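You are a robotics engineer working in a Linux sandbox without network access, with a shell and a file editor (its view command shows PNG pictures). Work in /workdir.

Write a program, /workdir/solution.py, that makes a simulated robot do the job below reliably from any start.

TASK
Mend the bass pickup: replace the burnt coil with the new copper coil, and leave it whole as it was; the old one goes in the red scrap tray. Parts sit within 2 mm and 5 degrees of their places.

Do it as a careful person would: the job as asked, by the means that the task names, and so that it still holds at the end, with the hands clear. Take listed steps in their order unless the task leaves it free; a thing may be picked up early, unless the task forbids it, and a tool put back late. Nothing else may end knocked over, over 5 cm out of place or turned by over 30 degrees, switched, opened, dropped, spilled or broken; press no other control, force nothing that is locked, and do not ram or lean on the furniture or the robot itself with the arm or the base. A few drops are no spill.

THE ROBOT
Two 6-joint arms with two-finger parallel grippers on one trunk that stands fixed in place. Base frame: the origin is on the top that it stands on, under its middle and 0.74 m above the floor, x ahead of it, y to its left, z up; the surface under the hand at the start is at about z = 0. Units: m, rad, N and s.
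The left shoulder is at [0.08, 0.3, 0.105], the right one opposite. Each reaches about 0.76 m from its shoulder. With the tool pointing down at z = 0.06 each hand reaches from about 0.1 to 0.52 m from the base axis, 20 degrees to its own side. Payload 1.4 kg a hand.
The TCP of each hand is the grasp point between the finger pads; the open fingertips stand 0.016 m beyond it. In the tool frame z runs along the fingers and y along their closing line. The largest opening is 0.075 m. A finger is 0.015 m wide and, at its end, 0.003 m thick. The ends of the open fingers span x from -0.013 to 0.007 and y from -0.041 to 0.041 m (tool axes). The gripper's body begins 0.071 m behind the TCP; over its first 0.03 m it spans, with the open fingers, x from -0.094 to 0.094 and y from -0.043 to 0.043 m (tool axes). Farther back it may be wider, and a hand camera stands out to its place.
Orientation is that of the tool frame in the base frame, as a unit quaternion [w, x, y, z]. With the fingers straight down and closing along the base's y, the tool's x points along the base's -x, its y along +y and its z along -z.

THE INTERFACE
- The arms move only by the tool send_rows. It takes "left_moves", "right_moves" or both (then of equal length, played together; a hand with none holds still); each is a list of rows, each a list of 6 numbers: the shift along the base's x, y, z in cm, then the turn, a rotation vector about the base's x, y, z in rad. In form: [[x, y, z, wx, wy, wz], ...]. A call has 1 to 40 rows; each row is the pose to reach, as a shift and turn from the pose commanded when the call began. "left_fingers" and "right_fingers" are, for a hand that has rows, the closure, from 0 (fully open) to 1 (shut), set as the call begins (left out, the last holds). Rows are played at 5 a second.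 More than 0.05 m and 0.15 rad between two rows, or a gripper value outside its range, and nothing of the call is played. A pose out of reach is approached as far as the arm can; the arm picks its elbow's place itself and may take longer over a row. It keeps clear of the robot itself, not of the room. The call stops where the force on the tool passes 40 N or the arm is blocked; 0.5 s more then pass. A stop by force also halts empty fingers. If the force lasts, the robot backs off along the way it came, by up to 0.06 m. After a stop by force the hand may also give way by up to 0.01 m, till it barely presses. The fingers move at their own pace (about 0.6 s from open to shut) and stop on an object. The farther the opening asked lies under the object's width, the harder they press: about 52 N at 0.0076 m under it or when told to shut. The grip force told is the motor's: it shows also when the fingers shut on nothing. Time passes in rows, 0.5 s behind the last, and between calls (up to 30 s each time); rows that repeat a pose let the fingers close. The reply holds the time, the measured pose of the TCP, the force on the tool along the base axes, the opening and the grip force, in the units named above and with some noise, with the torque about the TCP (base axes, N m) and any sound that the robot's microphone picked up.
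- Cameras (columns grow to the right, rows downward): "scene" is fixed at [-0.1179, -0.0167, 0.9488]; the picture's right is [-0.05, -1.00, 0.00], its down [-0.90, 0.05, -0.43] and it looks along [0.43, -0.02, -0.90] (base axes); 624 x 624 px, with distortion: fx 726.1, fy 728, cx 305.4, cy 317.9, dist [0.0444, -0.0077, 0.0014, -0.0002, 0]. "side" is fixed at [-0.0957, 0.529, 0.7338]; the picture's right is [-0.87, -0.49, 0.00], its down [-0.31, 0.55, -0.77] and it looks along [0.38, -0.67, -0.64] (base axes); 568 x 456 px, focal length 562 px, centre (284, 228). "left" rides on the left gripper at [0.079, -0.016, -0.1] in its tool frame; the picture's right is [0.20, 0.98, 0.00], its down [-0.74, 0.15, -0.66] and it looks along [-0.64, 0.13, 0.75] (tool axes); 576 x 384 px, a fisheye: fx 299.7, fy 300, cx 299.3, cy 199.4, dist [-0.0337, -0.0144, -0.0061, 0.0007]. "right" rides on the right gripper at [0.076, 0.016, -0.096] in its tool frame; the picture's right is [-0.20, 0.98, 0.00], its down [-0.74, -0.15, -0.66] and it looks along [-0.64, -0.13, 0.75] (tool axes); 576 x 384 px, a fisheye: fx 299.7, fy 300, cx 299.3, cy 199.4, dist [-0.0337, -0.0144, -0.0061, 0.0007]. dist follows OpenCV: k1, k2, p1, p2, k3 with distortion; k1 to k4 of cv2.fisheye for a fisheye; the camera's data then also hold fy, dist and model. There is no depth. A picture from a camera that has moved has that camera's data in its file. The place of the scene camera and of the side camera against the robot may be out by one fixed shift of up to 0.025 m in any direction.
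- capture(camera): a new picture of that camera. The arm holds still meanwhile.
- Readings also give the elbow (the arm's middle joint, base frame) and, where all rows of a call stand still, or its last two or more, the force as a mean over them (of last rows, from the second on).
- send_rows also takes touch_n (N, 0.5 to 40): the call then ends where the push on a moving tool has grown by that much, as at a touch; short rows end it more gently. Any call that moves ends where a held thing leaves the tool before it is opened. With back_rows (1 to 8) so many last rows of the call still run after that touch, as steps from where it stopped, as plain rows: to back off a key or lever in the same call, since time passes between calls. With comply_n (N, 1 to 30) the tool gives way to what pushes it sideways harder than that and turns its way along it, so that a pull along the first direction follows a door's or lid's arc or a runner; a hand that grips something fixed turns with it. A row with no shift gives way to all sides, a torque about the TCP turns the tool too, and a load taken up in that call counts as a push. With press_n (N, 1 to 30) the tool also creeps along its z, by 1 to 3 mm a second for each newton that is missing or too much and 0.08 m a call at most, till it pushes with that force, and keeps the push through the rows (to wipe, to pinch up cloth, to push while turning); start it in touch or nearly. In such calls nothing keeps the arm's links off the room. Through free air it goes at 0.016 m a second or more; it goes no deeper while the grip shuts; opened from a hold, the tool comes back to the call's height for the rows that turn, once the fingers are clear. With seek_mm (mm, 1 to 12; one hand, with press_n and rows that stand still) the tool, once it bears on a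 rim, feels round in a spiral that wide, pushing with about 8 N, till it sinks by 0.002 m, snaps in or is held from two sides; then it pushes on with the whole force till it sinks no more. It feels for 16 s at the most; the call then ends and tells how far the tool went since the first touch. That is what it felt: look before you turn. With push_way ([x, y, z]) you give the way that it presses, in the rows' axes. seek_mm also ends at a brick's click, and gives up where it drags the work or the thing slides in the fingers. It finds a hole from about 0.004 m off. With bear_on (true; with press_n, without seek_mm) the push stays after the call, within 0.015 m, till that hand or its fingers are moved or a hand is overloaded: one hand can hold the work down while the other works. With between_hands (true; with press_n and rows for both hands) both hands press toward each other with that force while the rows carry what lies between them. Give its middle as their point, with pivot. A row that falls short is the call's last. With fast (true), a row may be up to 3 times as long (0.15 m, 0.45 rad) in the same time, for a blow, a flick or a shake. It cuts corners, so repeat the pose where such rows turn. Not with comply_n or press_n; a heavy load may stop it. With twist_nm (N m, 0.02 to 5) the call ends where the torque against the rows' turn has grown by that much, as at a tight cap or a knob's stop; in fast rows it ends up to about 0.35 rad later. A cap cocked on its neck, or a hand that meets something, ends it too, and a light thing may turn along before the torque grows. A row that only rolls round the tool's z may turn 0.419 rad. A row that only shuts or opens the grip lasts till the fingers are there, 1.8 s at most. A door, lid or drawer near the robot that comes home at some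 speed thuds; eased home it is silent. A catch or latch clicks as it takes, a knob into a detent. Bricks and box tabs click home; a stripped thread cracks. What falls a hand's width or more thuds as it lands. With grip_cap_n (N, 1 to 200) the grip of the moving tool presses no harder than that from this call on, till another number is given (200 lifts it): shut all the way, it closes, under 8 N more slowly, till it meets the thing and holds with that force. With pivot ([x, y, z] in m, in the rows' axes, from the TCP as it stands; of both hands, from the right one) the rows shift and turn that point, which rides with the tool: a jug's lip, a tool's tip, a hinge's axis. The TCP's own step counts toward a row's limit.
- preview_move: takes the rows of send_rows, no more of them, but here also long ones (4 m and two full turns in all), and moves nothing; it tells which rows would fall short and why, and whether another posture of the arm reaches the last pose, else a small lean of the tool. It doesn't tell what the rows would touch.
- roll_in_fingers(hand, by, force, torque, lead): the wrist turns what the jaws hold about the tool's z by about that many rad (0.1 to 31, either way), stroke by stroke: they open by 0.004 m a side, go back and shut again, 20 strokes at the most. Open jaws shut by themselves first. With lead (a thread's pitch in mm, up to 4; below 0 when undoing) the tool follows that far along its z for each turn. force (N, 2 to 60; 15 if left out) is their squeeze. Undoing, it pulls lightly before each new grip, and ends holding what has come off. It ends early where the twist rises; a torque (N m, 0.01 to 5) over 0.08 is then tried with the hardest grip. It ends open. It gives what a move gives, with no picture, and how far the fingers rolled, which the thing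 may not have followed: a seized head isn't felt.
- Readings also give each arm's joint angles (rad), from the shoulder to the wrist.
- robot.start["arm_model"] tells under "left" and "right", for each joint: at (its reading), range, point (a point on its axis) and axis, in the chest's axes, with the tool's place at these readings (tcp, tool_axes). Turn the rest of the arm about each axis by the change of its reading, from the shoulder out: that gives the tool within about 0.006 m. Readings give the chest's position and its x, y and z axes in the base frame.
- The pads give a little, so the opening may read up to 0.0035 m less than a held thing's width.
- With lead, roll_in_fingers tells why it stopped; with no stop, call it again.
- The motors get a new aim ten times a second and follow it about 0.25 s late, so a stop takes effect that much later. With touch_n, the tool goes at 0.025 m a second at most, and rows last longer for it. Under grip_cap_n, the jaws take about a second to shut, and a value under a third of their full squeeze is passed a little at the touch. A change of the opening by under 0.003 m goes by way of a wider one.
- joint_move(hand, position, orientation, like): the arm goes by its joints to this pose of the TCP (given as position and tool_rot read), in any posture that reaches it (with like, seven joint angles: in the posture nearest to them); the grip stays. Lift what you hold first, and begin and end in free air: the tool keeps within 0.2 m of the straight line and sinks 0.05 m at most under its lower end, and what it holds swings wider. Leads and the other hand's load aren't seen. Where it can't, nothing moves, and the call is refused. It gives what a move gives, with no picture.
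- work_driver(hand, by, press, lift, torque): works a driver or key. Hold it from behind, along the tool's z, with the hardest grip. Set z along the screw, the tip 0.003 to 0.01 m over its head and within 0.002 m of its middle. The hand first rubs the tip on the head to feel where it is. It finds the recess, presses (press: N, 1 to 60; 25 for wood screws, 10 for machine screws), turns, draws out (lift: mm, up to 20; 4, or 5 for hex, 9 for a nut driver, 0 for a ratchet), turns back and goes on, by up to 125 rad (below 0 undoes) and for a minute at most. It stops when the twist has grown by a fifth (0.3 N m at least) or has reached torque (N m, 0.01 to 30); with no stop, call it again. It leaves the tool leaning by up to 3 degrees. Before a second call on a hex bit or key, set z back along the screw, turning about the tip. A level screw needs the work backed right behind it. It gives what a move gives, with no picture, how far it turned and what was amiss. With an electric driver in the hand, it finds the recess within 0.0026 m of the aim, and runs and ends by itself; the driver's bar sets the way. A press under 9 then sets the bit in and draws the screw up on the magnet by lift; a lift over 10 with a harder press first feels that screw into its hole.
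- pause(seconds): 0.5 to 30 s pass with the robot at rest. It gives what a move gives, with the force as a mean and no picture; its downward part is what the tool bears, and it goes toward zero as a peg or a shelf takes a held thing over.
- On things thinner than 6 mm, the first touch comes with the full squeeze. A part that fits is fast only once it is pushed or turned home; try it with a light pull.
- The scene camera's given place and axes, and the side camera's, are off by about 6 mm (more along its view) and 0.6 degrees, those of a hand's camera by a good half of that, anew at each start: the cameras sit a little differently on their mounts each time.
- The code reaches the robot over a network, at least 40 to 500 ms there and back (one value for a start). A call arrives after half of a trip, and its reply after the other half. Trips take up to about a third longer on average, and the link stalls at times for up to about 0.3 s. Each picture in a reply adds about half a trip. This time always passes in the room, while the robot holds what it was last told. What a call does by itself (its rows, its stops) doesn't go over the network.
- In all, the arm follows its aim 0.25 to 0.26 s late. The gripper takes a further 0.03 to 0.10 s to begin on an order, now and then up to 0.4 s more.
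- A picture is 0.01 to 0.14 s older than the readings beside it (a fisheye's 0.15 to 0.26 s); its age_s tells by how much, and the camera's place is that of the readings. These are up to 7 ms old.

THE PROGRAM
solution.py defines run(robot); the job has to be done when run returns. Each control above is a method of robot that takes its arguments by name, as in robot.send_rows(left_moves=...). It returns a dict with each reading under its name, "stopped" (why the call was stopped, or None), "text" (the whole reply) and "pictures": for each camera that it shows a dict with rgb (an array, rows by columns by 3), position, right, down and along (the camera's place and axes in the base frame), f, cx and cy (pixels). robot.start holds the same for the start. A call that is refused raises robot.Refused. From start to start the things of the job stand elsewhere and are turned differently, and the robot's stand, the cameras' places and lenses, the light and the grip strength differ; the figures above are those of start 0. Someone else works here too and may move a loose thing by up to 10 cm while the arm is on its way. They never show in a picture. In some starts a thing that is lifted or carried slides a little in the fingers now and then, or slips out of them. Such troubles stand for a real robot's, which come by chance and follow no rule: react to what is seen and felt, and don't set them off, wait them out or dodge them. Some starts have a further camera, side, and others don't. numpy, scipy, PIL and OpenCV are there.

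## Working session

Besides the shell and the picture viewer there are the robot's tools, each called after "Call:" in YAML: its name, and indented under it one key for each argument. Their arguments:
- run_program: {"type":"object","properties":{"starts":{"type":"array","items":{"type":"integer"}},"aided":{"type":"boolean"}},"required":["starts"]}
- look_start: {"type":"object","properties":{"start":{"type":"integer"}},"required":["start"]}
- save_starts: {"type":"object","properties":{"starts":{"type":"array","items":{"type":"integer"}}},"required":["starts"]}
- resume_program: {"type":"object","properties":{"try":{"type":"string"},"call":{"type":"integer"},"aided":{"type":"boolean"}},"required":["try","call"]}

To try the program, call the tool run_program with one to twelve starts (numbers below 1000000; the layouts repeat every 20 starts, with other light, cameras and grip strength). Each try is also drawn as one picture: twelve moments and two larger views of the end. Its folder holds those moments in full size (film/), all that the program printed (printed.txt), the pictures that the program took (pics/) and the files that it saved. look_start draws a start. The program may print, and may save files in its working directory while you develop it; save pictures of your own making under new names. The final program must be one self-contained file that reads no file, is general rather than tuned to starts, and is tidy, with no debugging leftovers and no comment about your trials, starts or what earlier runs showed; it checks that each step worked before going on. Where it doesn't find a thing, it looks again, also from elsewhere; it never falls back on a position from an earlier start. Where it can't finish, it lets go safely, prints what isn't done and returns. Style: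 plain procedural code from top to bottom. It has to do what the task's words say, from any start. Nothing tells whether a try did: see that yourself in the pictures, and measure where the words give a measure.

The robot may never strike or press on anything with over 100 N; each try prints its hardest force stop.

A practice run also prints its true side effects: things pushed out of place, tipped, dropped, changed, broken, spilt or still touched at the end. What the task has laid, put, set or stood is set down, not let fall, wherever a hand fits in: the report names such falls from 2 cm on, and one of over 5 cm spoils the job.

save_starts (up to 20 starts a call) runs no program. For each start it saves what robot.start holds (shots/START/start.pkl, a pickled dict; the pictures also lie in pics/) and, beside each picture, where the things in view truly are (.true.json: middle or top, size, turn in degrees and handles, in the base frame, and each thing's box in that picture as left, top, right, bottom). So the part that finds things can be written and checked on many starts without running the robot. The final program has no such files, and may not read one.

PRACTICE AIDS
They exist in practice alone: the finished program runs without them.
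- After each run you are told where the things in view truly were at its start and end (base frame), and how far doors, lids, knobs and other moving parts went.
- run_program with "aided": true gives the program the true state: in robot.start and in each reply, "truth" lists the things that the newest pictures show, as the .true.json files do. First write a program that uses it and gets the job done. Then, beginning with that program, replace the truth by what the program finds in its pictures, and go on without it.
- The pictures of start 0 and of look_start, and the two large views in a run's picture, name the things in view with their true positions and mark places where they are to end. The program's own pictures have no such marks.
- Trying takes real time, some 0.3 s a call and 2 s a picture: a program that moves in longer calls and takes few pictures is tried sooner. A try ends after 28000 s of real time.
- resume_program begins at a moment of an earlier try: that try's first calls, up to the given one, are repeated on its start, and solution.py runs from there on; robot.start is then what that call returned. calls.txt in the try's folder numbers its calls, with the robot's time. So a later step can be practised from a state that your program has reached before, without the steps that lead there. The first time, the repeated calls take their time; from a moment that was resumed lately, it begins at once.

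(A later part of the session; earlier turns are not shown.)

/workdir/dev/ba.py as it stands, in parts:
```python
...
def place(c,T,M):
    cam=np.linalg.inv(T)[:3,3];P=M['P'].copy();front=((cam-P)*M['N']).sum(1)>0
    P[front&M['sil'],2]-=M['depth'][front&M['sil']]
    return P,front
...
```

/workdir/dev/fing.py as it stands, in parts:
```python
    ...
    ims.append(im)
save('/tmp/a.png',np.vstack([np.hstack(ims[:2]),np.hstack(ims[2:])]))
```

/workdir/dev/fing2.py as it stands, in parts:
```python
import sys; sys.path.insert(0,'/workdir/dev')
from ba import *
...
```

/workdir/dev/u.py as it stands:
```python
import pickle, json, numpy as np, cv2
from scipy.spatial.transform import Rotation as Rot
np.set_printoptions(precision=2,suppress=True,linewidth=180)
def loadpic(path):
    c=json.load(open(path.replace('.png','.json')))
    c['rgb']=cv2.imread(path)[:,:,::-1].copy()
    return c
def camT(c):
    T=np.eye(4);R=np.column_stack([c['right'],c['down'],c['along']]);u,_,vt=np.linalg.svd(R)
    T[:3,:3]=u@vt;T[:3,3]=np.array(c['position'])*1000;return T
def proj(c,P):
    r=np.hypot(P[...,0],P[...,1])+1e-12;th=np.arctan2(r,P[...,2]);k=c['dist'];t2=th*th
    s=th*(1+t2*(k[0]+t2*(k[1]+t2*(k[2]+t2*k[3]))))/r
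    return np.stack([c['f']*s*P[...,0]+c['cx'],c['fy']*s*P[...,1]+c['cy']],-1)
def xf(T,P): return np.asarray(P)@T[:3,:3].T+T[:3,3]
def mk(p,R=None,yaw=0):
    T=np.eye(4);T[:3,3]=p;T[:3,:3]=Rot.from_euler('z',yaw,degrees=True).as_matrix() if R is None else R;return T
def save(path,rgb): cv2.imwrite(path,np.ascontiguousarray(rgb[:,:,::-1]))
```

```bash
mkdir -p /workdir/src; cd /workdir; cat > src/a_head.py <<'EOF'
"""Mend the bass pickup.

The right hand lifts the cover, the white coil and the steel screen off the pole pins and
parks them, lays the burnt coil in the scrap tray, and stacks the copper coil, the screen,
the white coil and the cover back on the pins. Things are located by fitting their outlines
to the pictures, and every grasp and fit is steered and checked with the hand camera.

Lengths are in mm, angles in rad, poses are 4 x 4 matrices. A part's frame has its origin
under its middle, x along the row of holes (to a coil's round end) and z up.
"""
from types import SimpleNamespace

import cv2
import numpy as np
from scipy.ndimage import map_coordinates
from scipy.optimize import least_squares
from scipy.spatial.transform import Rotation

DEG = np.pi / 180
inv = np.linalg.inv
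norm = np.linalg.norm


# ---------------------------------------------------------------- poses

def frame(shift=(0, 0, 0), turn=(0, 0, 0)):
    T = np.eye(4)
    T[:3, :3] = cv2.Rodrigues(np.array(turn, float))[0]
    T[:3, 3] = shift
    return T


def level(x, y, z, heading):
    return frame((x, y, z), (0, 0, heading))


def turn_of(T):
    return Rotation.from_matrix(T[:3, :3]).as_rotvec()


def heading_of(T):
    return np.arctan2(T[1, 0], T[0, 0])


def tilt_of(T):
    return np.arccos(np.clip(T[2, 2], -1, 1))


def offset_of(A, B):
    """Shift and turn that lead from A to B, in the axes of A."""
    D = inv(A) @ B
    return np.r_[D[:3, 3], turn_of(D)]


def apply(T, points):
    return np.asarray(points, float) @ T[:3, :3].T + T[:3, 3]


def wrap(angle):
    return (angle + np.pi) % (2 * np.pi) - np.pi


OVER = frame(turn=(np.pi, 0, 0))        # a level frame -> the tool pointing down, and back
END_FOR_END = frame(turn=(0, 0, np.pi))


EOF
cat > src/b_shapes.py <<'EOF'
# ---------------------------------------------------------------- shapes
# An outline is a table of points on level edges, with the columns: place (3), outward
# direction (3), height of the wall under the edge, whether the wall's foot counts where the
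# wall is seen (a silhouette), and the step in colour from outside to inside (3, 0 if unknown).

HOLES = np.array([-28.5, -9.5, 9.5, 28.5])
SEAT = 25.0                             # top of the base plate
PIN_TOP = 52.0
BLOCK = (84.05, 34.42, 21.4)            # half length, half width, height


def edge_rows(places, outward, wall, silhouette, step):
    outward = np.broadcast_to(outward, places.shape)
    return np.hstack([places, outward, np.tile([wall, silhouette, *step], (len(places), 1))])


def straight(a, b, z, outward, spacing, wall=0, silhouette=0, step=(0, 0, 0)):
    n = max(2, int(norm(np.subtract(b, a)) / spacing))
    places = np.linspace([*a, z], [*b, z], n + 2)[1:-1]
    return edge_rows(places, [*outward, 0], wall, silhouette, step)


def curve(x, y, z, radius, first, last, n, wall=0):
    angles = np.linspace(first, last, 2 * n + 1)[1::2] * DEG
    outward = np.column_stack([np.cos(angles), np.sin(angles), 0 * angles])
    return edge_rows([x, y, z] + radius * outward, outward, wall, 0, (0, 0, 0))


def long_sides(x0, x1, half, z, spacing, **kind):
    return [straight((x0, s * half), (x1, s * half), z, (0, s), spacing, **kind) for s in (1, -1)]


def short_sides(x0, x1, half, z, spacing, **kind):
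    return [straight((x, -half), (x, half), z, (s, 0), spacing, **kind) for x, s in ((x0, -1), (x1, 1))]


def hole_rims(radius, z):
    return [curve(x, 0, z, radius, 0, 360, 18) for x in HOLES]


def box_points(x0, x1, half, z0, z1):
    return np.array([(x, y, z) for x in np.linspace(x0, x1, 7) for y in (-half, half) for z in (z0, z1)])


def coil_outline(half, height, corner, hole):
    a, b = corner - 43, half - corner
    return np.vstack(long_sides(a, 43 - half, half, height, 3, wall=height) + hole_rims(hole, height) + [
        curve(43 - half, 0, height, half, -90, 90, 22, height),
        straight((-43, -b), (-43, b), height, (-1, 0), 1.2, height),
        curve(a, b, height, corner, 90, 180, 6, height),
        curve(a, -b, height, corner, 180, 270, 6, height)])


def cover_outline():
    a, b, z = 46.4, 13.25, 27.3
    return np.vstack(long_sides(-a, a, b, z, 3, wall=z) + short_sides(-a, a, b, z, 1.5, wall=z)
                     + short_sides(-a, a, b, z, 1.5, wall=z, silhouette=1) + hole_rims(3.3, z))


def screen_outline():
    rows = short_sides(-43, 43, 10.5, 1, 1, wall=1, silhouette=1) + hole_rims(3.45, 1)
    rows += long_sides(-35, 35, 10.5, 7, 3, wall=7, silhouette=1)
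    for x0, x1 in ((-43, -35), (35, 43)):
        rows += long_sides(x0, x1, 10.5, 1, 1.5, wall=1, silhouette=1)
    return np.vstack(rows)


def holder_outline():
    a, b, z = BLOCK
    wood = dict(wall=z, silhouette=1, step=(0.9, 0.2, -0.4))
    plate = dict(wall=SEAT - z, silhouette=1, step=(-0.8, -0.55, -0.2))
    brass = dict(wall=2, silhouette=1, step=(0.7, 0.7, 0.1))
    rows = long_sides(-a, a, b, z, 3.5, **wood) + short_sides(-a, a, b, z, 2, **wood)
    rows += long_sides(-55.6, 55.6, 13.7, SEAT, 3, **plate) + short_sides(-55.6, 55.6, 13.7, SEAT, 0.6, **plate)
    for s in (1, -1):
        rows.append(straight((s * 51.3, -8.5), (s * 51.3, 8.5), 28.2, (-s, 0), 0.8, **brass))
    rows = np.vstack(rows)
    return rows[(np.abs(np.abs(rows[:, 0]) - 55.6) > 0.1) | (np.abs(rows[:, 1]) > 9.8)]


def tray_outline():
    return np.vstack(long_sides(-60, 60, 45, 26, 4, step=(0.6, -0.6, -0.55), wall=26, silhouette=1)
                     + short_sides(-70, 70, 35, 26, 3, step=(0.6, -0.6, -0.55), wall=26, silhouette=1))


def shape(name, outline, length, width, height, face, **more):
    """face is the height of the plane that shows best from above."""
    body = box_points(-length / 2, length / 2, width / 2, 0, height)
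    return SimpleNamespace(name=name, outline=outline, length=length, width=width, height=height,
                           face=face, body=body, **more)


# seat: height of the part's foot on the pins; bite: how far the fingertips reach below its top
HOLDER = shape("holder", holder_outline(), 2 * BLOCK[0], 2 * BLOCK[1], BLOCK[2], BLOCK[2])
TRAY = shape("scrap tray", tray_outline(), 140, 90, 26, 26)
BURNT = shape("burnt coil", coil_outline(10.7, 11, 6, 3.45), 86, 21, 11, 11, seat=SEAT, bite=7.5)
COPPER = shape("copper coil", coil_outline(10.7, 11, 6, 3.45), 86, 21, 11, 11, seat=SEAT, bite=8)
SCREEN = shape("steel screen", screen_outline(), 86, 21, 7, 1, seat=SEAT + 11, bite=4.7)
WHITE = shape("white coil", coil_outline(9.1, 13, 4, 3.45), 86, 18, 13, 13, seat=SEAT + 12, bite=5)
COVER = shape("cover", cover_outline(), 93, 26.4, 27.3, 27.3, seat=SEAT, bite=16)
PINS = [box_points(x - 3, x + 3, 3, SEAT, PIN_TOP) for x in HOLES]

# Corners of a finger as the hand camera sees it: tool x, y beyond half the opening, tool z.
FINGER = np.array([[7.13, 24.53, -53.13], [7.22, 7.5, -12.46], [6.87, 2.71, 15.66], [4.49, 0.36, 17.69],
                   [-8.8, -0.4, 9.92], [-53.09, 2.44, -39.92]])
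FINGERTIP = 16.0


def finger_points(side, gap, spacing=1.5):
    """Points along one finger's silhouette, each with the direction of its edge."""
    corners = (FINGER + [0, gap / 2, 0]) * [1, side, 1]
    places, ways = [], []
    for a, b in zip(corners, corners[1:]):
        n = max(3, int(norm(b - a) / spacing))
        places.append(a + np.linspace(0.14, 0.86, n)[:, None] * (b - a))
        ways.append(np.tile(side * (b - a) / norm(b - a), (n, 1)))
    return np.vstack(places), np.vstack(ways)


def finger_bodies(gap):
    base = [[7, 0, -60], [7, 28, -62], [-30, 0, -60]]
    lower = np.vstack([FINGER[1:5], [[7, 0, -12], [-25, 0, -12]]])
    upper = np.vstack([FINGER[[0, 1, 5]], base, [[7, 0, -12], [-25, 0, -12]]])
    return [(corners + [0, gap / 2, 0]) * [1, side, 1] for corners in (lower, upper) for side in (1, -1)]


EOF
cat > src/c_vision.py <<'EOF'
# ---------------------------------------------------------------- pictures

def given_place(picture):
    axes = np.column_stack([picture["right"], picture["down"], picture["along"]])
    return frame(np.array(picture["position"]) * 1000, Rotation.from_matrix(axes).as_rotvec())


def new_view(picture, place):
    """A picture made ready for measuring; place is the camera's pose."""
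    rgb = cv2.GaussianBlur(picture["rgb"].astype(np.float32), (3, 3), 0.45)
    height, width = rgb.shape[:2]
    view = SimpleNamespace(rgb=rgb, place=place, size=np.array([width, height]),
                           focal=np.array([picture["f"], picture.get("fy", picture["f"])]),
                           centre=np.array([picture["cx"], picture["cy"]]),
                           fisheye=picture.get("model") == "fisheye",
                           dist=np.r_[picture.get("dist", []), np.zeros(5)], hidden=[])
    rows = slice(0, height // 2) if view.fisheye else slice(height // 4, 3 * height // 4)
    pixels = rgb[rows, width // 6:5 * width // 6].reshape(-1, 3)[::5] + 4
    grey = pixels[(np.abs(np.log(pixels[:, 0] / pixels[:, 2])) < 0.35) & (pixels[:, 1] > 55)]
    view.table = np.median(grey if len(grey) > 50 else pixels, axis=0)
    return view


def project(view, points, pose=np.eye(4)):
    """Pixels of points given in the frame of pose."""
    P = apply(inv(view.place) @ pose, points)
    k = view.dist
    if view.fisheye:
        r = np.hypot(P[..., :1], P[..., 1:2]) + 1e-9
        t = np.minimum(np.arctan2(r, P[..., 2:]), 1.45)
        flat = P[..., :2] / r * t * (1 + k[0] * t**2 + k[1] * t**4 + k[2] * t**6 + k[3] * t**8)
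    else:
        flat = np.clip(P[..., :2] / np.maximum(P[..., 2:], 1), -1.5, 1.5)
        x, y = flat[..., :1], flat[..., 1:]
        r2 = x * x + y * y
        flat = flat * (1 + k[0] * r2 + k[1] * r2**2 + k[4] * r2**3) + np.concatenate(
            [2 * k[2] * x * y + k[3] * (r2 + 2 * x * x), k[2] * (r2 + 2 * y * y) + 2 * k[3] * x * y], -1)
    return flat * view.focal + view.centre


def clear_at(view, pixels, bodies=()):
    """Which pixels lie in the picture and behind none of the convex bodies."""
    mask = np.zeros(view.size[::-1], np.uint8)
    for body in view.hidden + list(bodies):
        hull = cv2.convexHull(project(view, body).astype(np.float32)).round().astype(np.int32)
        cv2.fillConvexPoly(mask, hull, 1)
        cv2.polylines(mask, [hull], True, 1, 4)
    cell = np.clip(pixels.round().astype(int), 0, view.size - 1)
    inside = ((pixels > 3) & (pixels < view.size - 4)).all(-1)
    if view.fisheye:
        inside &= norm(pixels - view.centre, axis=-1) < 0.9 * view.focal[0]
    return inside & (mask[cell[..., 1], cell[..., 0]] == 0)


def colours_at(view, pixels):
    pixels = pixels.astype(np.float32)
    return cv2.remap(view.rgb, pixels[..., 0], pixels[..., 1], cv2.INTER_LINEAR, borderMode=cv2.BORDER_REPLICATE)


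def ramp(value, zero, one):
    return np.clip((value - zero) / (one - zero), 0, 1)


def likeness(view, colours, thing):
    """From 0 to 1, how much colours look like the thing (the bare table for None)."""
    relative = np.log((np.maximum(colours, 0) + 4) / view.table)
    light = relative[..., 1]
    red, blue = relative[..., 0] - light, relative[..., 2] - light
    if thing is HOLDER:
        return ramp(red - blue, 0.3, 0.5) * ramp(red, 0.55, 0.42) * ramp(light, -0.7, -0.4)
    if thing is TRAY:
        return ramp(red, 0.5, 0.75) * ramp(blue, -0.38, -0.25)
    if thing is COPPER:
        return ramp(red, 0.42, 0.56) * ramp(blue, -0.22, -0.36)
    if thing is COVER:
        return ramp(blue - red, 0.25, 0.5)
    if thing is BURNT:
        return ramp(light, -0.45, -0.75) * ramp(red - blue, 0.08, 0.25) * ramp(red, 0.8, 0.6)
    if thing is WHITE:
        return ramp(light + 3 * (red - blue), 0.15, 0.45) * ramp(red - blue, 0.45, 0.33) * ramp(light, -0.5, -0.2)
    if thing is SCREEN:
        return ramp(np.abs(red - blue), 0.4, 0.25) * ramp(light, -1.2, -0.9)
    return ramp(np.hypot(red, blue), 0.16, 0.09) * ramp(np.abs(light + 0.08), 0.5, 0.33)


def seen_points(view, outline, pose):
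    """Outline points as seen from the camera: the foot of a wall that faces it is its silhouette."""
    eye = (inv(pose) @ view.place)[:3, 3]
    points = outline[:, :3].copy()
    facing = ((eye - points) * outline[:, 3:6]).sum(1) > 0
    points[:, 2] -= outline[:, 6] * outline[:, 7] * facing
    return points, facing


def edge_offsets(view, pixels, normals, steps, reach):
    """Distance along each normal to the nearest strong edge, and that edge's strength."""
    along = np.arange(-reach - 1, reach + 1.1, 0.5)
    tangents = normals[:, ::-1] * [-1, 1]
    at = (pixels[:, None, None] + along[:, None, None] * normals[:, None, None]
          + np.array([-0.7, 0.7])[:, None] * tangents[:, None, None])
    profile = np.stack([map_coordinates(view.rgb[..., c], [at[..., 1], at[..., 0]], order=3, prefilter=False)
                        for c in range(3)], -1).mean(2)
    fall = (profile[:, :-2] - profile[:, 2:]) * 100 / view.table[1]
    strength = np.where(steps.any(1)[:, None], (fall * steps[:, None]).sum(2), norm(fall, axis=2))
    before, here, after = strength[:, :-2], strength[:, 1:-1], strength[:, 2:]
    along = along[2:-2]
    merit = np.where((here >= before) & (here > after) & (here > 0), here, 0) ** 0.7 * np.exp(-(along / reach) ** 2)
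    best = np.arange(len(pixels)), merit.argmax(1)
    bend = np.minimum(before[best] - 2 * here[best] + after[best], -1e-6)
    fine = np.clip(0.25 * (before[best] - after[best]) / bend, -0.25, 0.25)
    return along[best[1]] + fine, np.where(merit[best] > 0, here[best], 0)


def measure_edges(view, thing, pose, bodies, reach):
    """Visible outline points of a thing, the pixels of their edges, the normals and the weights."""
    outline = thing.outline
    points, facing = seen_points(view, outline, pose)
    pixels = project(view, points, pose)
    way = project(view, points + 0.1 * np.cross([0, 0, 1], outline[:, 3:6]), pose) - pixels
    normals = way[:, ::-1] * [-1, 1] / (norm(way, axis=1)[:, None] + 1e-12)
    outward = project(view, points + 0.1 * outline[:, 3:6], pose) - pixels
    normals *= np.sign((normals * outward).sum(1))[:, None]
    wall = ((project(view, points - outline[:, 6:7] * [0, 0, 1], pose) - pixels) * normals).sum(1)
    sliver = facing & (outline[:, 7] == 0) & (wall > 0.6) & (wall < 3)
    use = clear_at(view, pixels, bodies) & ~sliver
    if use.sum() < 12:
        return None
    offsets, strength = edge_offsets(view, pixels[use], normals[use], outline[use, 8:], reach)
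    return points[use], pixels[use] + offsets[:, None] * normals[use], normals[use], ramp(strength, 2, 12)


def fit_pose(view, thing, pose, expected, spread, bodies=(), reaches=(5, 3, 2, 1.5)):
    """Pose at which a thing's outline lies on the picture's edges, and the share of it that does.

    spread tells how far (6 shifts and turns) the pose may lie from the expected one.
    """
    nudges = np.diag([0.02] * 3 + [0.0004] * 3)
    for reach in reaches:
        found = measure_edges(view, thing, pose, bodies, reach)
        if found is None:
            return pose, 0.0
        points, pixels, normals, weights = found
        for _ in range(3):
            miss, *moved = [((project(view, points, pose @ frame(d[:3], d[3:])) - pixels) * normals).sum(1)
                            for d in [np.zeros(6), *nudges]]
            slope = (np.array(moved) - miss).T / nudges.diagonal()
            weight = weights / (1 + (miss / (0.3 * reach)) ** 2) ** 2 / (0.45 * reach) ** 2
            change = -np.linalg.solve(slope.T @ (slope * weight[:, None]) + np.diag(1 / spread**2),
                                      slope.T @ (weight * miss) + offset_of(expected, pose) / spread**2)
            pose = pose @ frame(change[:3], change[3:])
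    return pose, float(np.mean((np.abs(miss) < 0.7) & (weights > 0.1)))


def plan_view(view, centre, half, z, cell, bodies=()):
    """The picture laid flat on the level plane at height z: colours, and where they are valid."""
    steps = np.arange(-half, half + 1) * cell
    x, y = np.meshgrid(centre[0] + steps, centre[1] + steps)
    pixels = project(view, np.stack([x, y, np.full_like(x, z)], -1))
    return colours_at(view, pixels), clear_at(view, pixels, bodies)


def stencil(view, thing, pose, half, cell):
    """What a thing looks like in a plan view: edge directions, and its colour against its surroundings."""
    eye, z = view.place[:3, 3], pose[2, 3] + thing.face
    points = apply(pose, seen_points(view, thing.outline, pose)[0])
    flat = eye + (points - eye) * ((z - eye[2]) / (points[:, 2] - eye[2]))[:, None]
    cells = np.clip(((flat[:, :2] - pose[:2, 3]) / cell).round().astype(int) + half, 0, 2 * half)
    angles = 2 * (np.arctan2(thing.outline[:, 4], thing.outline[:, 3]) + heading_of(pose))
    marks = np.zeros((2 * half + 1, 2 * half + 1, 3), np.float32)
    np.add.at(marks, (cells[:, 1], cells[:, 0]), np.column_stack([np.cos(angles), np.sin(angles), 0 * angles]))
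    marks /= len(cells)
    steps = np.arange(-half, half + 1) * cell
    x, y = np.abs(np.tensordot(pose[:2, :2].T, np.meshgrid(steps, steps), 1))
    beyond = np.maximum(x - thing.length / 2, y - thing.width / 2)
    inner, outer = beyond < -1.5, (beyond > 1.5) & (beyond < 8)
    if thing is HOLDER:
        inner &= (x > 58) | (y > 15)
    marks[..., 2] = inner / inner.sum() - 0.5 * outer / outer.sum()
    return marks


def search(view, thing, centre, radius, headings, z=0.0, bodies=(), count=3):
    """The likeliest level poses of a thing with its foot at height z, the best first."""
    cell = 1.0 if view.fisheye and radius < 60 else 1.6
    half, free = int((np.hypot(thing.length, thing.width) / 2 + 12) / cell), int(radius / cell) + 1
    colours, valid = plan_view(view, centre, half + free, z + thing.face, cell, bodies)
    logs = cv2.GaussianBlur(np.log(colours + 25), (0, 0), 0.7)
    gx, gy = cv2.Sobel(logs, -1, 1, 0) / 8, cv2.Sobel(logs, -1, 0, 1) / 8
    cos2, sin2, power = (gx * gx - gy * gy).sum(2), (2 * gx * gy).sum(2), (gx * gx + gy * gy).sum(2)
    layers = np.dstack([cos2 / (power + 0.0015), sin2 / (power + 0.0015), likeness(view, colours, thing)])
    layers = cv2.GaussianBlur((layers * valid[..., None]).astype(np.float32), (0, 0), 0.7)
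    scores = np.array([cv2.matchTemplate(layers, stencil(view, thing, level(*centre[:2], z, heading), half, cell),
                                         cv2.TM_CCORR) for heading in headings])
    best, which = scores.max(0), scores.argmax(0)
    poses = []
    for _ in range(count):
        row, column = np.unravel_index(best.argmax(), best.shape)
        if best[row, column] > 0.2:
            poses.append(level(centre[0] + (column - free) * cell, centre[1] + (row - free) * cell,
                               z, headings[which[row, column]]))
        cv2.circle(best, (int(column), int(row)), int(max(4, radius / 8) / cell), -1, -1)
    return poses


def colour_share(view, thing, pose, bodies=()):
    """How much of the visible top of a thing has its colour."""
    y = 0.36 * thing.width if thing is HOLDER else 0.27 * thing.width
    points = [[(x, side * y, thing.face) for x in np.linspace(-0.4, 0.4, 17) * thing.length] for side in (1, -1)]
    pixels = project(view, points, pose)
    clear = clear_at(view, pixels, bodies)
    return float(likeness(view, colours_at(view, pixels), thing)[clear].mean()) if clear.sum() > 5 else 0.0


def fit_mount(view, gap, given):
    """The hand camera's true pose on the tool, from the fingers' silhouettes, and the share that fits."""
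    points, ways = map(np.vstack, zip(finger_points(1, gap), finger_points(-1, gap)))
    view.place = given
    pixels = project(view, points)
    way = project(view, points + 0.1 * ways) - pixels
    normals = way[:, ::-1] * [-1, 1] / norm(way, axis=1)[:, None]
    gy, gx = np.gradient(cv2.GaussianBlur(np.log(view.rgb.mean(2) + 10), (0, 0), 2))
    shifts = np.stack(np.meshgrid(*[np.arange(-15, 15.1, 1.2)] * 3), -1).reshape(-1, 3)
    u, v = np.clip(project(view, points[::2] - shifts[:, None]).round().astype(int), 0, view.size - 1).T
    rise = np.clip(gx[v, u] * normals[::2, :1] + gy[v, u] * normals[::2, 1:], -0.05, 0.08).mean(0)
    change = np.r_[shifts[rise.argmax()], 0, 0, 0]
    spread = np.array([5, 5, 5, 0.2 * DEG, 0.2 * DEG, 0.2 * DEG])

    def seen(change):
        view.place = frame(change[:3]) @ given @ frame(turn=change[3:])
        return project(view, points)

    for reach in (5, 3, 2):
        pixels = seen(change)
        offsets, strength = edge_offsets(view, pixels, normals, np.full(points.shape, -0.58), reach)
        pixels += offsets[:, None] * normals
        weights = ramp(strength, 2, 12)
        change = least_squares(lambda c: np.r_[((seen(c) - pixels) * normals).sum(1) * weights / 0.4, c / spread],
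                               change, loss="soft_l1", x_scale=spread).x
    miss = ((seen(change) - pixels) * normals).sum(1)
    return view.place, float(np.mean((np.abs(miss) < 0.7) & (weights > 0.1)))


EOF
cat > dev/lib.py <<'EOF'
import sys, pickle, json, glob, time
sys.path.insert(0,'/workdir/dev')
exec(''.join(open(f).read() for f in sorted(glob.glob('/workdir/src/[a-z]_*.py'))))
from u import loadpic, save
np.set_printoptions(precision=2,suppress=True,linewidth=200)
def overlay(view,items,crop=None,sc=2.5,text=''):
    crop=crop or (0,0,*view.size)
    im=cv2.resize(view.rgb[crop[1]:crop[3],crop[0]:crop[2]].clip(0,255).astype(np.uint8),None,fx=sc,fy=sc,interpolation=cv2.INTER_CUBIC)
    for thing,pose,bodies in items:
        f=measure_edges(view,thing,pose,bodies,1.5)
        if f is None: continue
        uv=project(view,f[0],pose);miss=((uv-f[1])*f[2]).sum(1)
        for p,m,w in zip(uv,miss,f[3]):
            cv2.circle(im,tuple((((p-crop[:2]+.5)*sc-.5)*16).round().astype(int)),12,(0,255,0) if abs(m)<.7 and w>.1 else (255,0,0),-1,cv2.LINE_AA,4)
    cv2.putText(im,text,(3,14),0,.45,(255,255,0))
    return im
def sheet(ims,cols,out='/tmp/a.png'):
    ims=list(ims)
    while len(ims)%cols: ims.append(ims[0]*0)
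    save(out,np.vstack([np.hstack(ims[i:i+cols]) for i in range(0,len(ims),cols)]))
EOF
cat > /tmp/t.py <<'EOF'
exec(open('/workdir/dev/lib.py').read())
OUT={};ims=[]
for s in (0,3,5,8,12,17):
    L=[l for l in pickle.load(open(f'runs/006_start{s}/log.pkl','rb')) if 'pic' in l]
    c=np.array([t for t in json.load(open(f'shots/{s}/pics/000_scene.true.json'))['things'] if 'cover' in t['name']][0]['centre'])*1000
    ms=[]
    for l in (L[0],L[1],L[11],L[12],L[13]):
        g=inv(l['T'])@given_place(l['pic']);g[:3,3]=[79,16,-100];v=new_view(l['pic'],g);t=time.time();m,q=fit_mount(v,l['gap']*1000,g);ms.append(m)
        print(s,m[:3,3],turn_of(inv(g)@m)/DEG,'%.2f %.1fs'%(q,time.time()-t),end=' | ')
    print();M=ms[2];OUT[s]=[]
    for k,l in enumerate(L[:11]):
        v=new_view(l['pic'],l['T']@M);v.hidden=[apply(l['T'],b) for b in finger_bodies(75)]
        t=time.time();best=None
        for p in search(v,HOLDER,c,45,(-90+np.arange(-8,9,2))*DEG,count=2):
            b=[apply(p@frame((0,0,25)),COVER.body)]
            p,q=fit_pose(v,HOLDER,p,p,np.array([20,20,20,.1,.1,.1]),b,(8,5,3))
            b=[apply(p@frame((0,0,25)),COVER.body)]
            p,q=fit_pose(v,HOLDER,p,p,np.array([20,20,20,.1,.1,.1]),b,(3,2,1.5))
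            if best is None or q>best[1]: best=(p,q,b)
        p,q,b=best;pc,qc=fit_pose(v,COVER,p@frame((0,0,25)),p@frame((0,0,25)),np.array([2,2,2,.001,.02,.02]))
        o=offset_of(p@frame((0,0,25)),pc)
        if s in(0,5): print('  ',k,p[:3,3]-c*[1,1,0],turn_of(p@level(0,0,0,90*DEG))/DEG,'%.2f %.2f %.1fs'%(q,qc,time.time()-t),o[:3],o[3:]/DEG)
        OUT[s].append((l['q'],l['T'],M,inv(v.place)@p,q,o,qc))
        if s==5 and k<6: ims.append(overlay(v,[(HOLDER,p,b),(COVER,pc,[])],(150,0,450,260),2))
    print('   q',np.array([o[4] for o in OUT[s]]))
sheet(ims,3);pickle.dump(OUT,open('/tmp/cal.pkl','wb'))
EOF
python /tmp/t.py
```

```text
0 [  86.78   18.79 -104.63] [-0.12 -0.07  0.44] 0.99 0.6s | 0 [  86.73   18.88 -104.6 ] [-0.08 -0.04  0.33] 0.99 0.4s | 0 [  86.74   18.68 -104.76] [-0.1   0.08  0.22] 0.93 0.4s | 0 [  86.63   18.67 -104.87] [-0.02  0.06  0.22] 0.91 0.4s | 0 [  86.64   18.91 -104.48] [-0.18  0.    0.31] 0.94 0.4s | 
   0 [ -3.82 -10.31   1.61] [-0.83  1.64 -2.1 ] 0.99 0.81 0.3s [-0.65  0.62 -1.29] [-0.    0.44  0.11]
   1 [-4.18 -8.24  2.03] [-0.96  1.75 -2.37] 1.00 0.94 0.3s [-0.23  0.34 -0.84] [-0.    0.51 -0.03]
   2 [-1.68 -9.12  2.27] [-0.7   1.7  -2.57] 0.99 0.98 0.3s [-0.48  0.34 -0.93] [-0.    0.48 -0.02]
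   3 [-3.61 -6.36  1.65] [-0.28  2.41 -2.97] 1.00 0.84 0.3s [ 0.21 -0.5   0.29] [-0.    0.18  0.05]
   4 [-3.67 -3.94  2.79] [ 0.31  3.3  -2.82] 0.94 0.84 0.3s [ 0.3  -0.2  -0.85] [ 0.   -0.31 -0.24]
   5 [-5.46 -6.72  3.5 ] [-1.5   2.08 -2.14] 0.92 0.87 0.5s [-0.24  0.54 -1.97] [-0.01  1.22  0.29]
   6 [-2.57 -9.4   1.89] [-0.8   2.04 -1.84] 0.96 0.89 0.4s [-0.56 -0.3  -1.16] [ 0.    0.55 -0.24]
   7 [ -4.02 -15.16   0.84] [-1.49  1.86 -2.65] 0.91 0.82 0.2s [-0.41  0.48 -1.28] [-0.01  0.61  0.14]
   8 [-3.6  -6.45  4.03] [-0.67  2.22 -2.08] 0.90 0.95 0.2s [-0.47 -0.37 -0.99] [ 0.    0.66 -0.22]
   9 [ -9.01 -11.32   2.86] [-0.51  2.8  -2.35] 1.00 0.89 0.2s [-0.17 -0.35 -0.1 ] [0.   0.02 0.03]
   10 [ -5.18 -11.08   1.18] [-0.23  2.57 -2.57] 0.94 0.66 0.2s [ 0.02 -0.54 -0.15] [ 0.   -0.58 -0.34]
   q [0.99 1.   0.99 1.   0.94 0.92 0.96 0.91 0.9  1.   0.94]
3 [  76.25   18.07 -100.37] [0.4  0.15 0.09] 0.89 0.5s | 3 [  76.21   18.2  -100.37] [0.53 0.29 0.05] 0.94 0.4s | 3 [  76.38   17.86 -100.47] [ 0.46  0.37 -0.04] 0.94 0.3s | 3 [  76.23   18.16 -100.3 ] [0.45 0.24 0.02] 0.94 0.3s | 3 [  76.37   17.96 -100.27] [0.36 0.3  0.03] 0.93 0.3s | 
   q [0.97 0.99 1.   1.   0.97 0.97 0.86 0.94 1.   0.97 0.94]
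5 [ 73.93  13.77 -95.85] [-0.05 -0.14  0.37] 0.98 0.5s | 5 [ 73.91  13.73 -95.87] [-0.08 -0.09  0.35] 0.99 0.4s | 5 [ 73.83  13.76 -95.97] [-0.14 -0.07  0.16] 0.92 0.4s | 5 [ 73.68  13.84 -95.68] [-0.07 -0.04  0.27] 0.94 0.4s | 5 [ 74.15  13.75 -96.08] [-0.14  0.02  0.23] 0.93 0.4s | 
   0 [ -2.95 -19.37   1.67] [-2.75  1.54 -3.48] 0.98 0.78 0.2s [-0.36  0.72 -1.41] [-0.    0.66  0.13]
   1 [ -4.27 -16.99   3.31] [-1.98  2.14 -3.57] 0.97 0.84 0.2s [-1.56  0.26 -1.36] [-0.   -0.09  0.05]
   2 [ -0.73 -16.02   2.28] [-2.58  1.89 -3.87] 1.00 0.95 0.2s [-0.33  0.28 -0.87] [-0.    0.49  0.05]
   3 [ -2.74 -12.99   1.23] [-1.98  2.72 -4.04] 1.00 0.89 0.2s [ 0.12 -0.29 -0.02] [-0.   -0.07 -0.15]
   4 [ -2.86 -10.26   3.  ] [-1.02  3.94 -3.75] 0.91 0.84 0.2s [ 0.03 -0.46 -1.24] [ 0.01 -0.4  -0.23]
   5 [ -4.21 -13.64   2.57] [-2.83  2.61 -3.41] 0.89 0.81 0.3s [-0.08  0.22 -1.39] [-0.01  0.78  0.18]
   6 [ -1.45 -17.46   2.03] [-2.76  2.26 -3.21] 0.99 0.91 0.2s [-0.17 -0.42 -1.16] [ 0.    0.53 -0.19]
   7 [ -0.79 -25.39   0.58] [-2.65  1.7  -3.98] 1.00 0.77 0.2s [0.22 0.04 0.12] [-0.    0.19  0.26]
   8 [ -3.49 -11.97   4.56] [-2.64  2.17 -3.45] 0.89 0.89 0.2s [-0.15  0.22 -0.  ] [ 0.    0.98 -0.56]
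   9 [ -8.86 -20.24   5.7 ] [-1.61  2.66 -3.34] 1.00 0.87 0.2s [-0.42 -0.71  0.25] [0.01 0.02 0.12]
   10 [ -5.03 -20.83   3.1 ] [-1.14  3.25 -3.33] 0.85 0.63 0.2s [-0.3  -0.93 -0.23] [ 0.   -1.   -0.56]
   q [0.98 0.97 1.   1.   0.91 0.89 0.99 1.   0.89 1.   0.85]
8 [  80.46   16.99 -100.69] [ 0.27 -0.07 -0.2 ] 0.98 0.5s | 8 [  80.37   17.17 -100.66] [ 0.34  0.   -0.27] 0.98 0.4s | 8 [  80.46   16.96 -100.74] [ 0.28  0.05 -0.33] 0.92 0.3s | 8 [  80.23   16.98 -100.55] [ 0.27 -0.01 -0.34] 0.93 0.3s | 8 [  80.82   16.91 -100.97] [ 0.24 -0.02 -0.38] 0.96 0.3s | 
   q [0.82 1.   0.94 0.99 0.95 0.98 0.95 0.99 0.97 1.   0.98]
12 [ 79.5   12.66 -92.95] [ 0.19 -0.38  0.14] 0.98 0.5s | 12 [ 79.41  12.92 -92.98] [ 0.23 -0.17 -0.03] 0.98 0.4s | 12 [ 79.46  12.82 -93.05] [ 0.1  -0.2   0.08] 0.93 0.3s | 12 [ 79.54  12.74 -93.04] [ 0.11 -0.15 -0.01] 0.86 0.4s | 12 [ 79.3   12.67 -92.66] [ 0.16 -0.18 -0.  ] 0.93 0.4s | 
   q [0.95 1.   0.98 1.   0.81 0.88 0.93 0.97 0.91 0.99 0.92]
17 [ 82.87  15.72 -99.96] [ 0.11 -0.06  0.16] 0.98 0.5s | 17 [ 82.83  15.74 -99.86] [ 0.23 -0.07 -0.01] 0.96 0.3s | 17 [ 82.94  15.63 -99.9 ] [ 0.06 -0.   -0.11] 0.97 0.3s | 17 [ 82.65  15.62 -99.83] [ 0.15 -0.07 -0.07] 0.94 0.3s | 17 [  83.03   15.69 -100.17] [ 0.06 -0.03 -0.06] 0.95 0.4s | 
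   q [0.9  1.   0.97 1.   0.97 0.91 0.95 0.91 0.95 1.   0.96]
```

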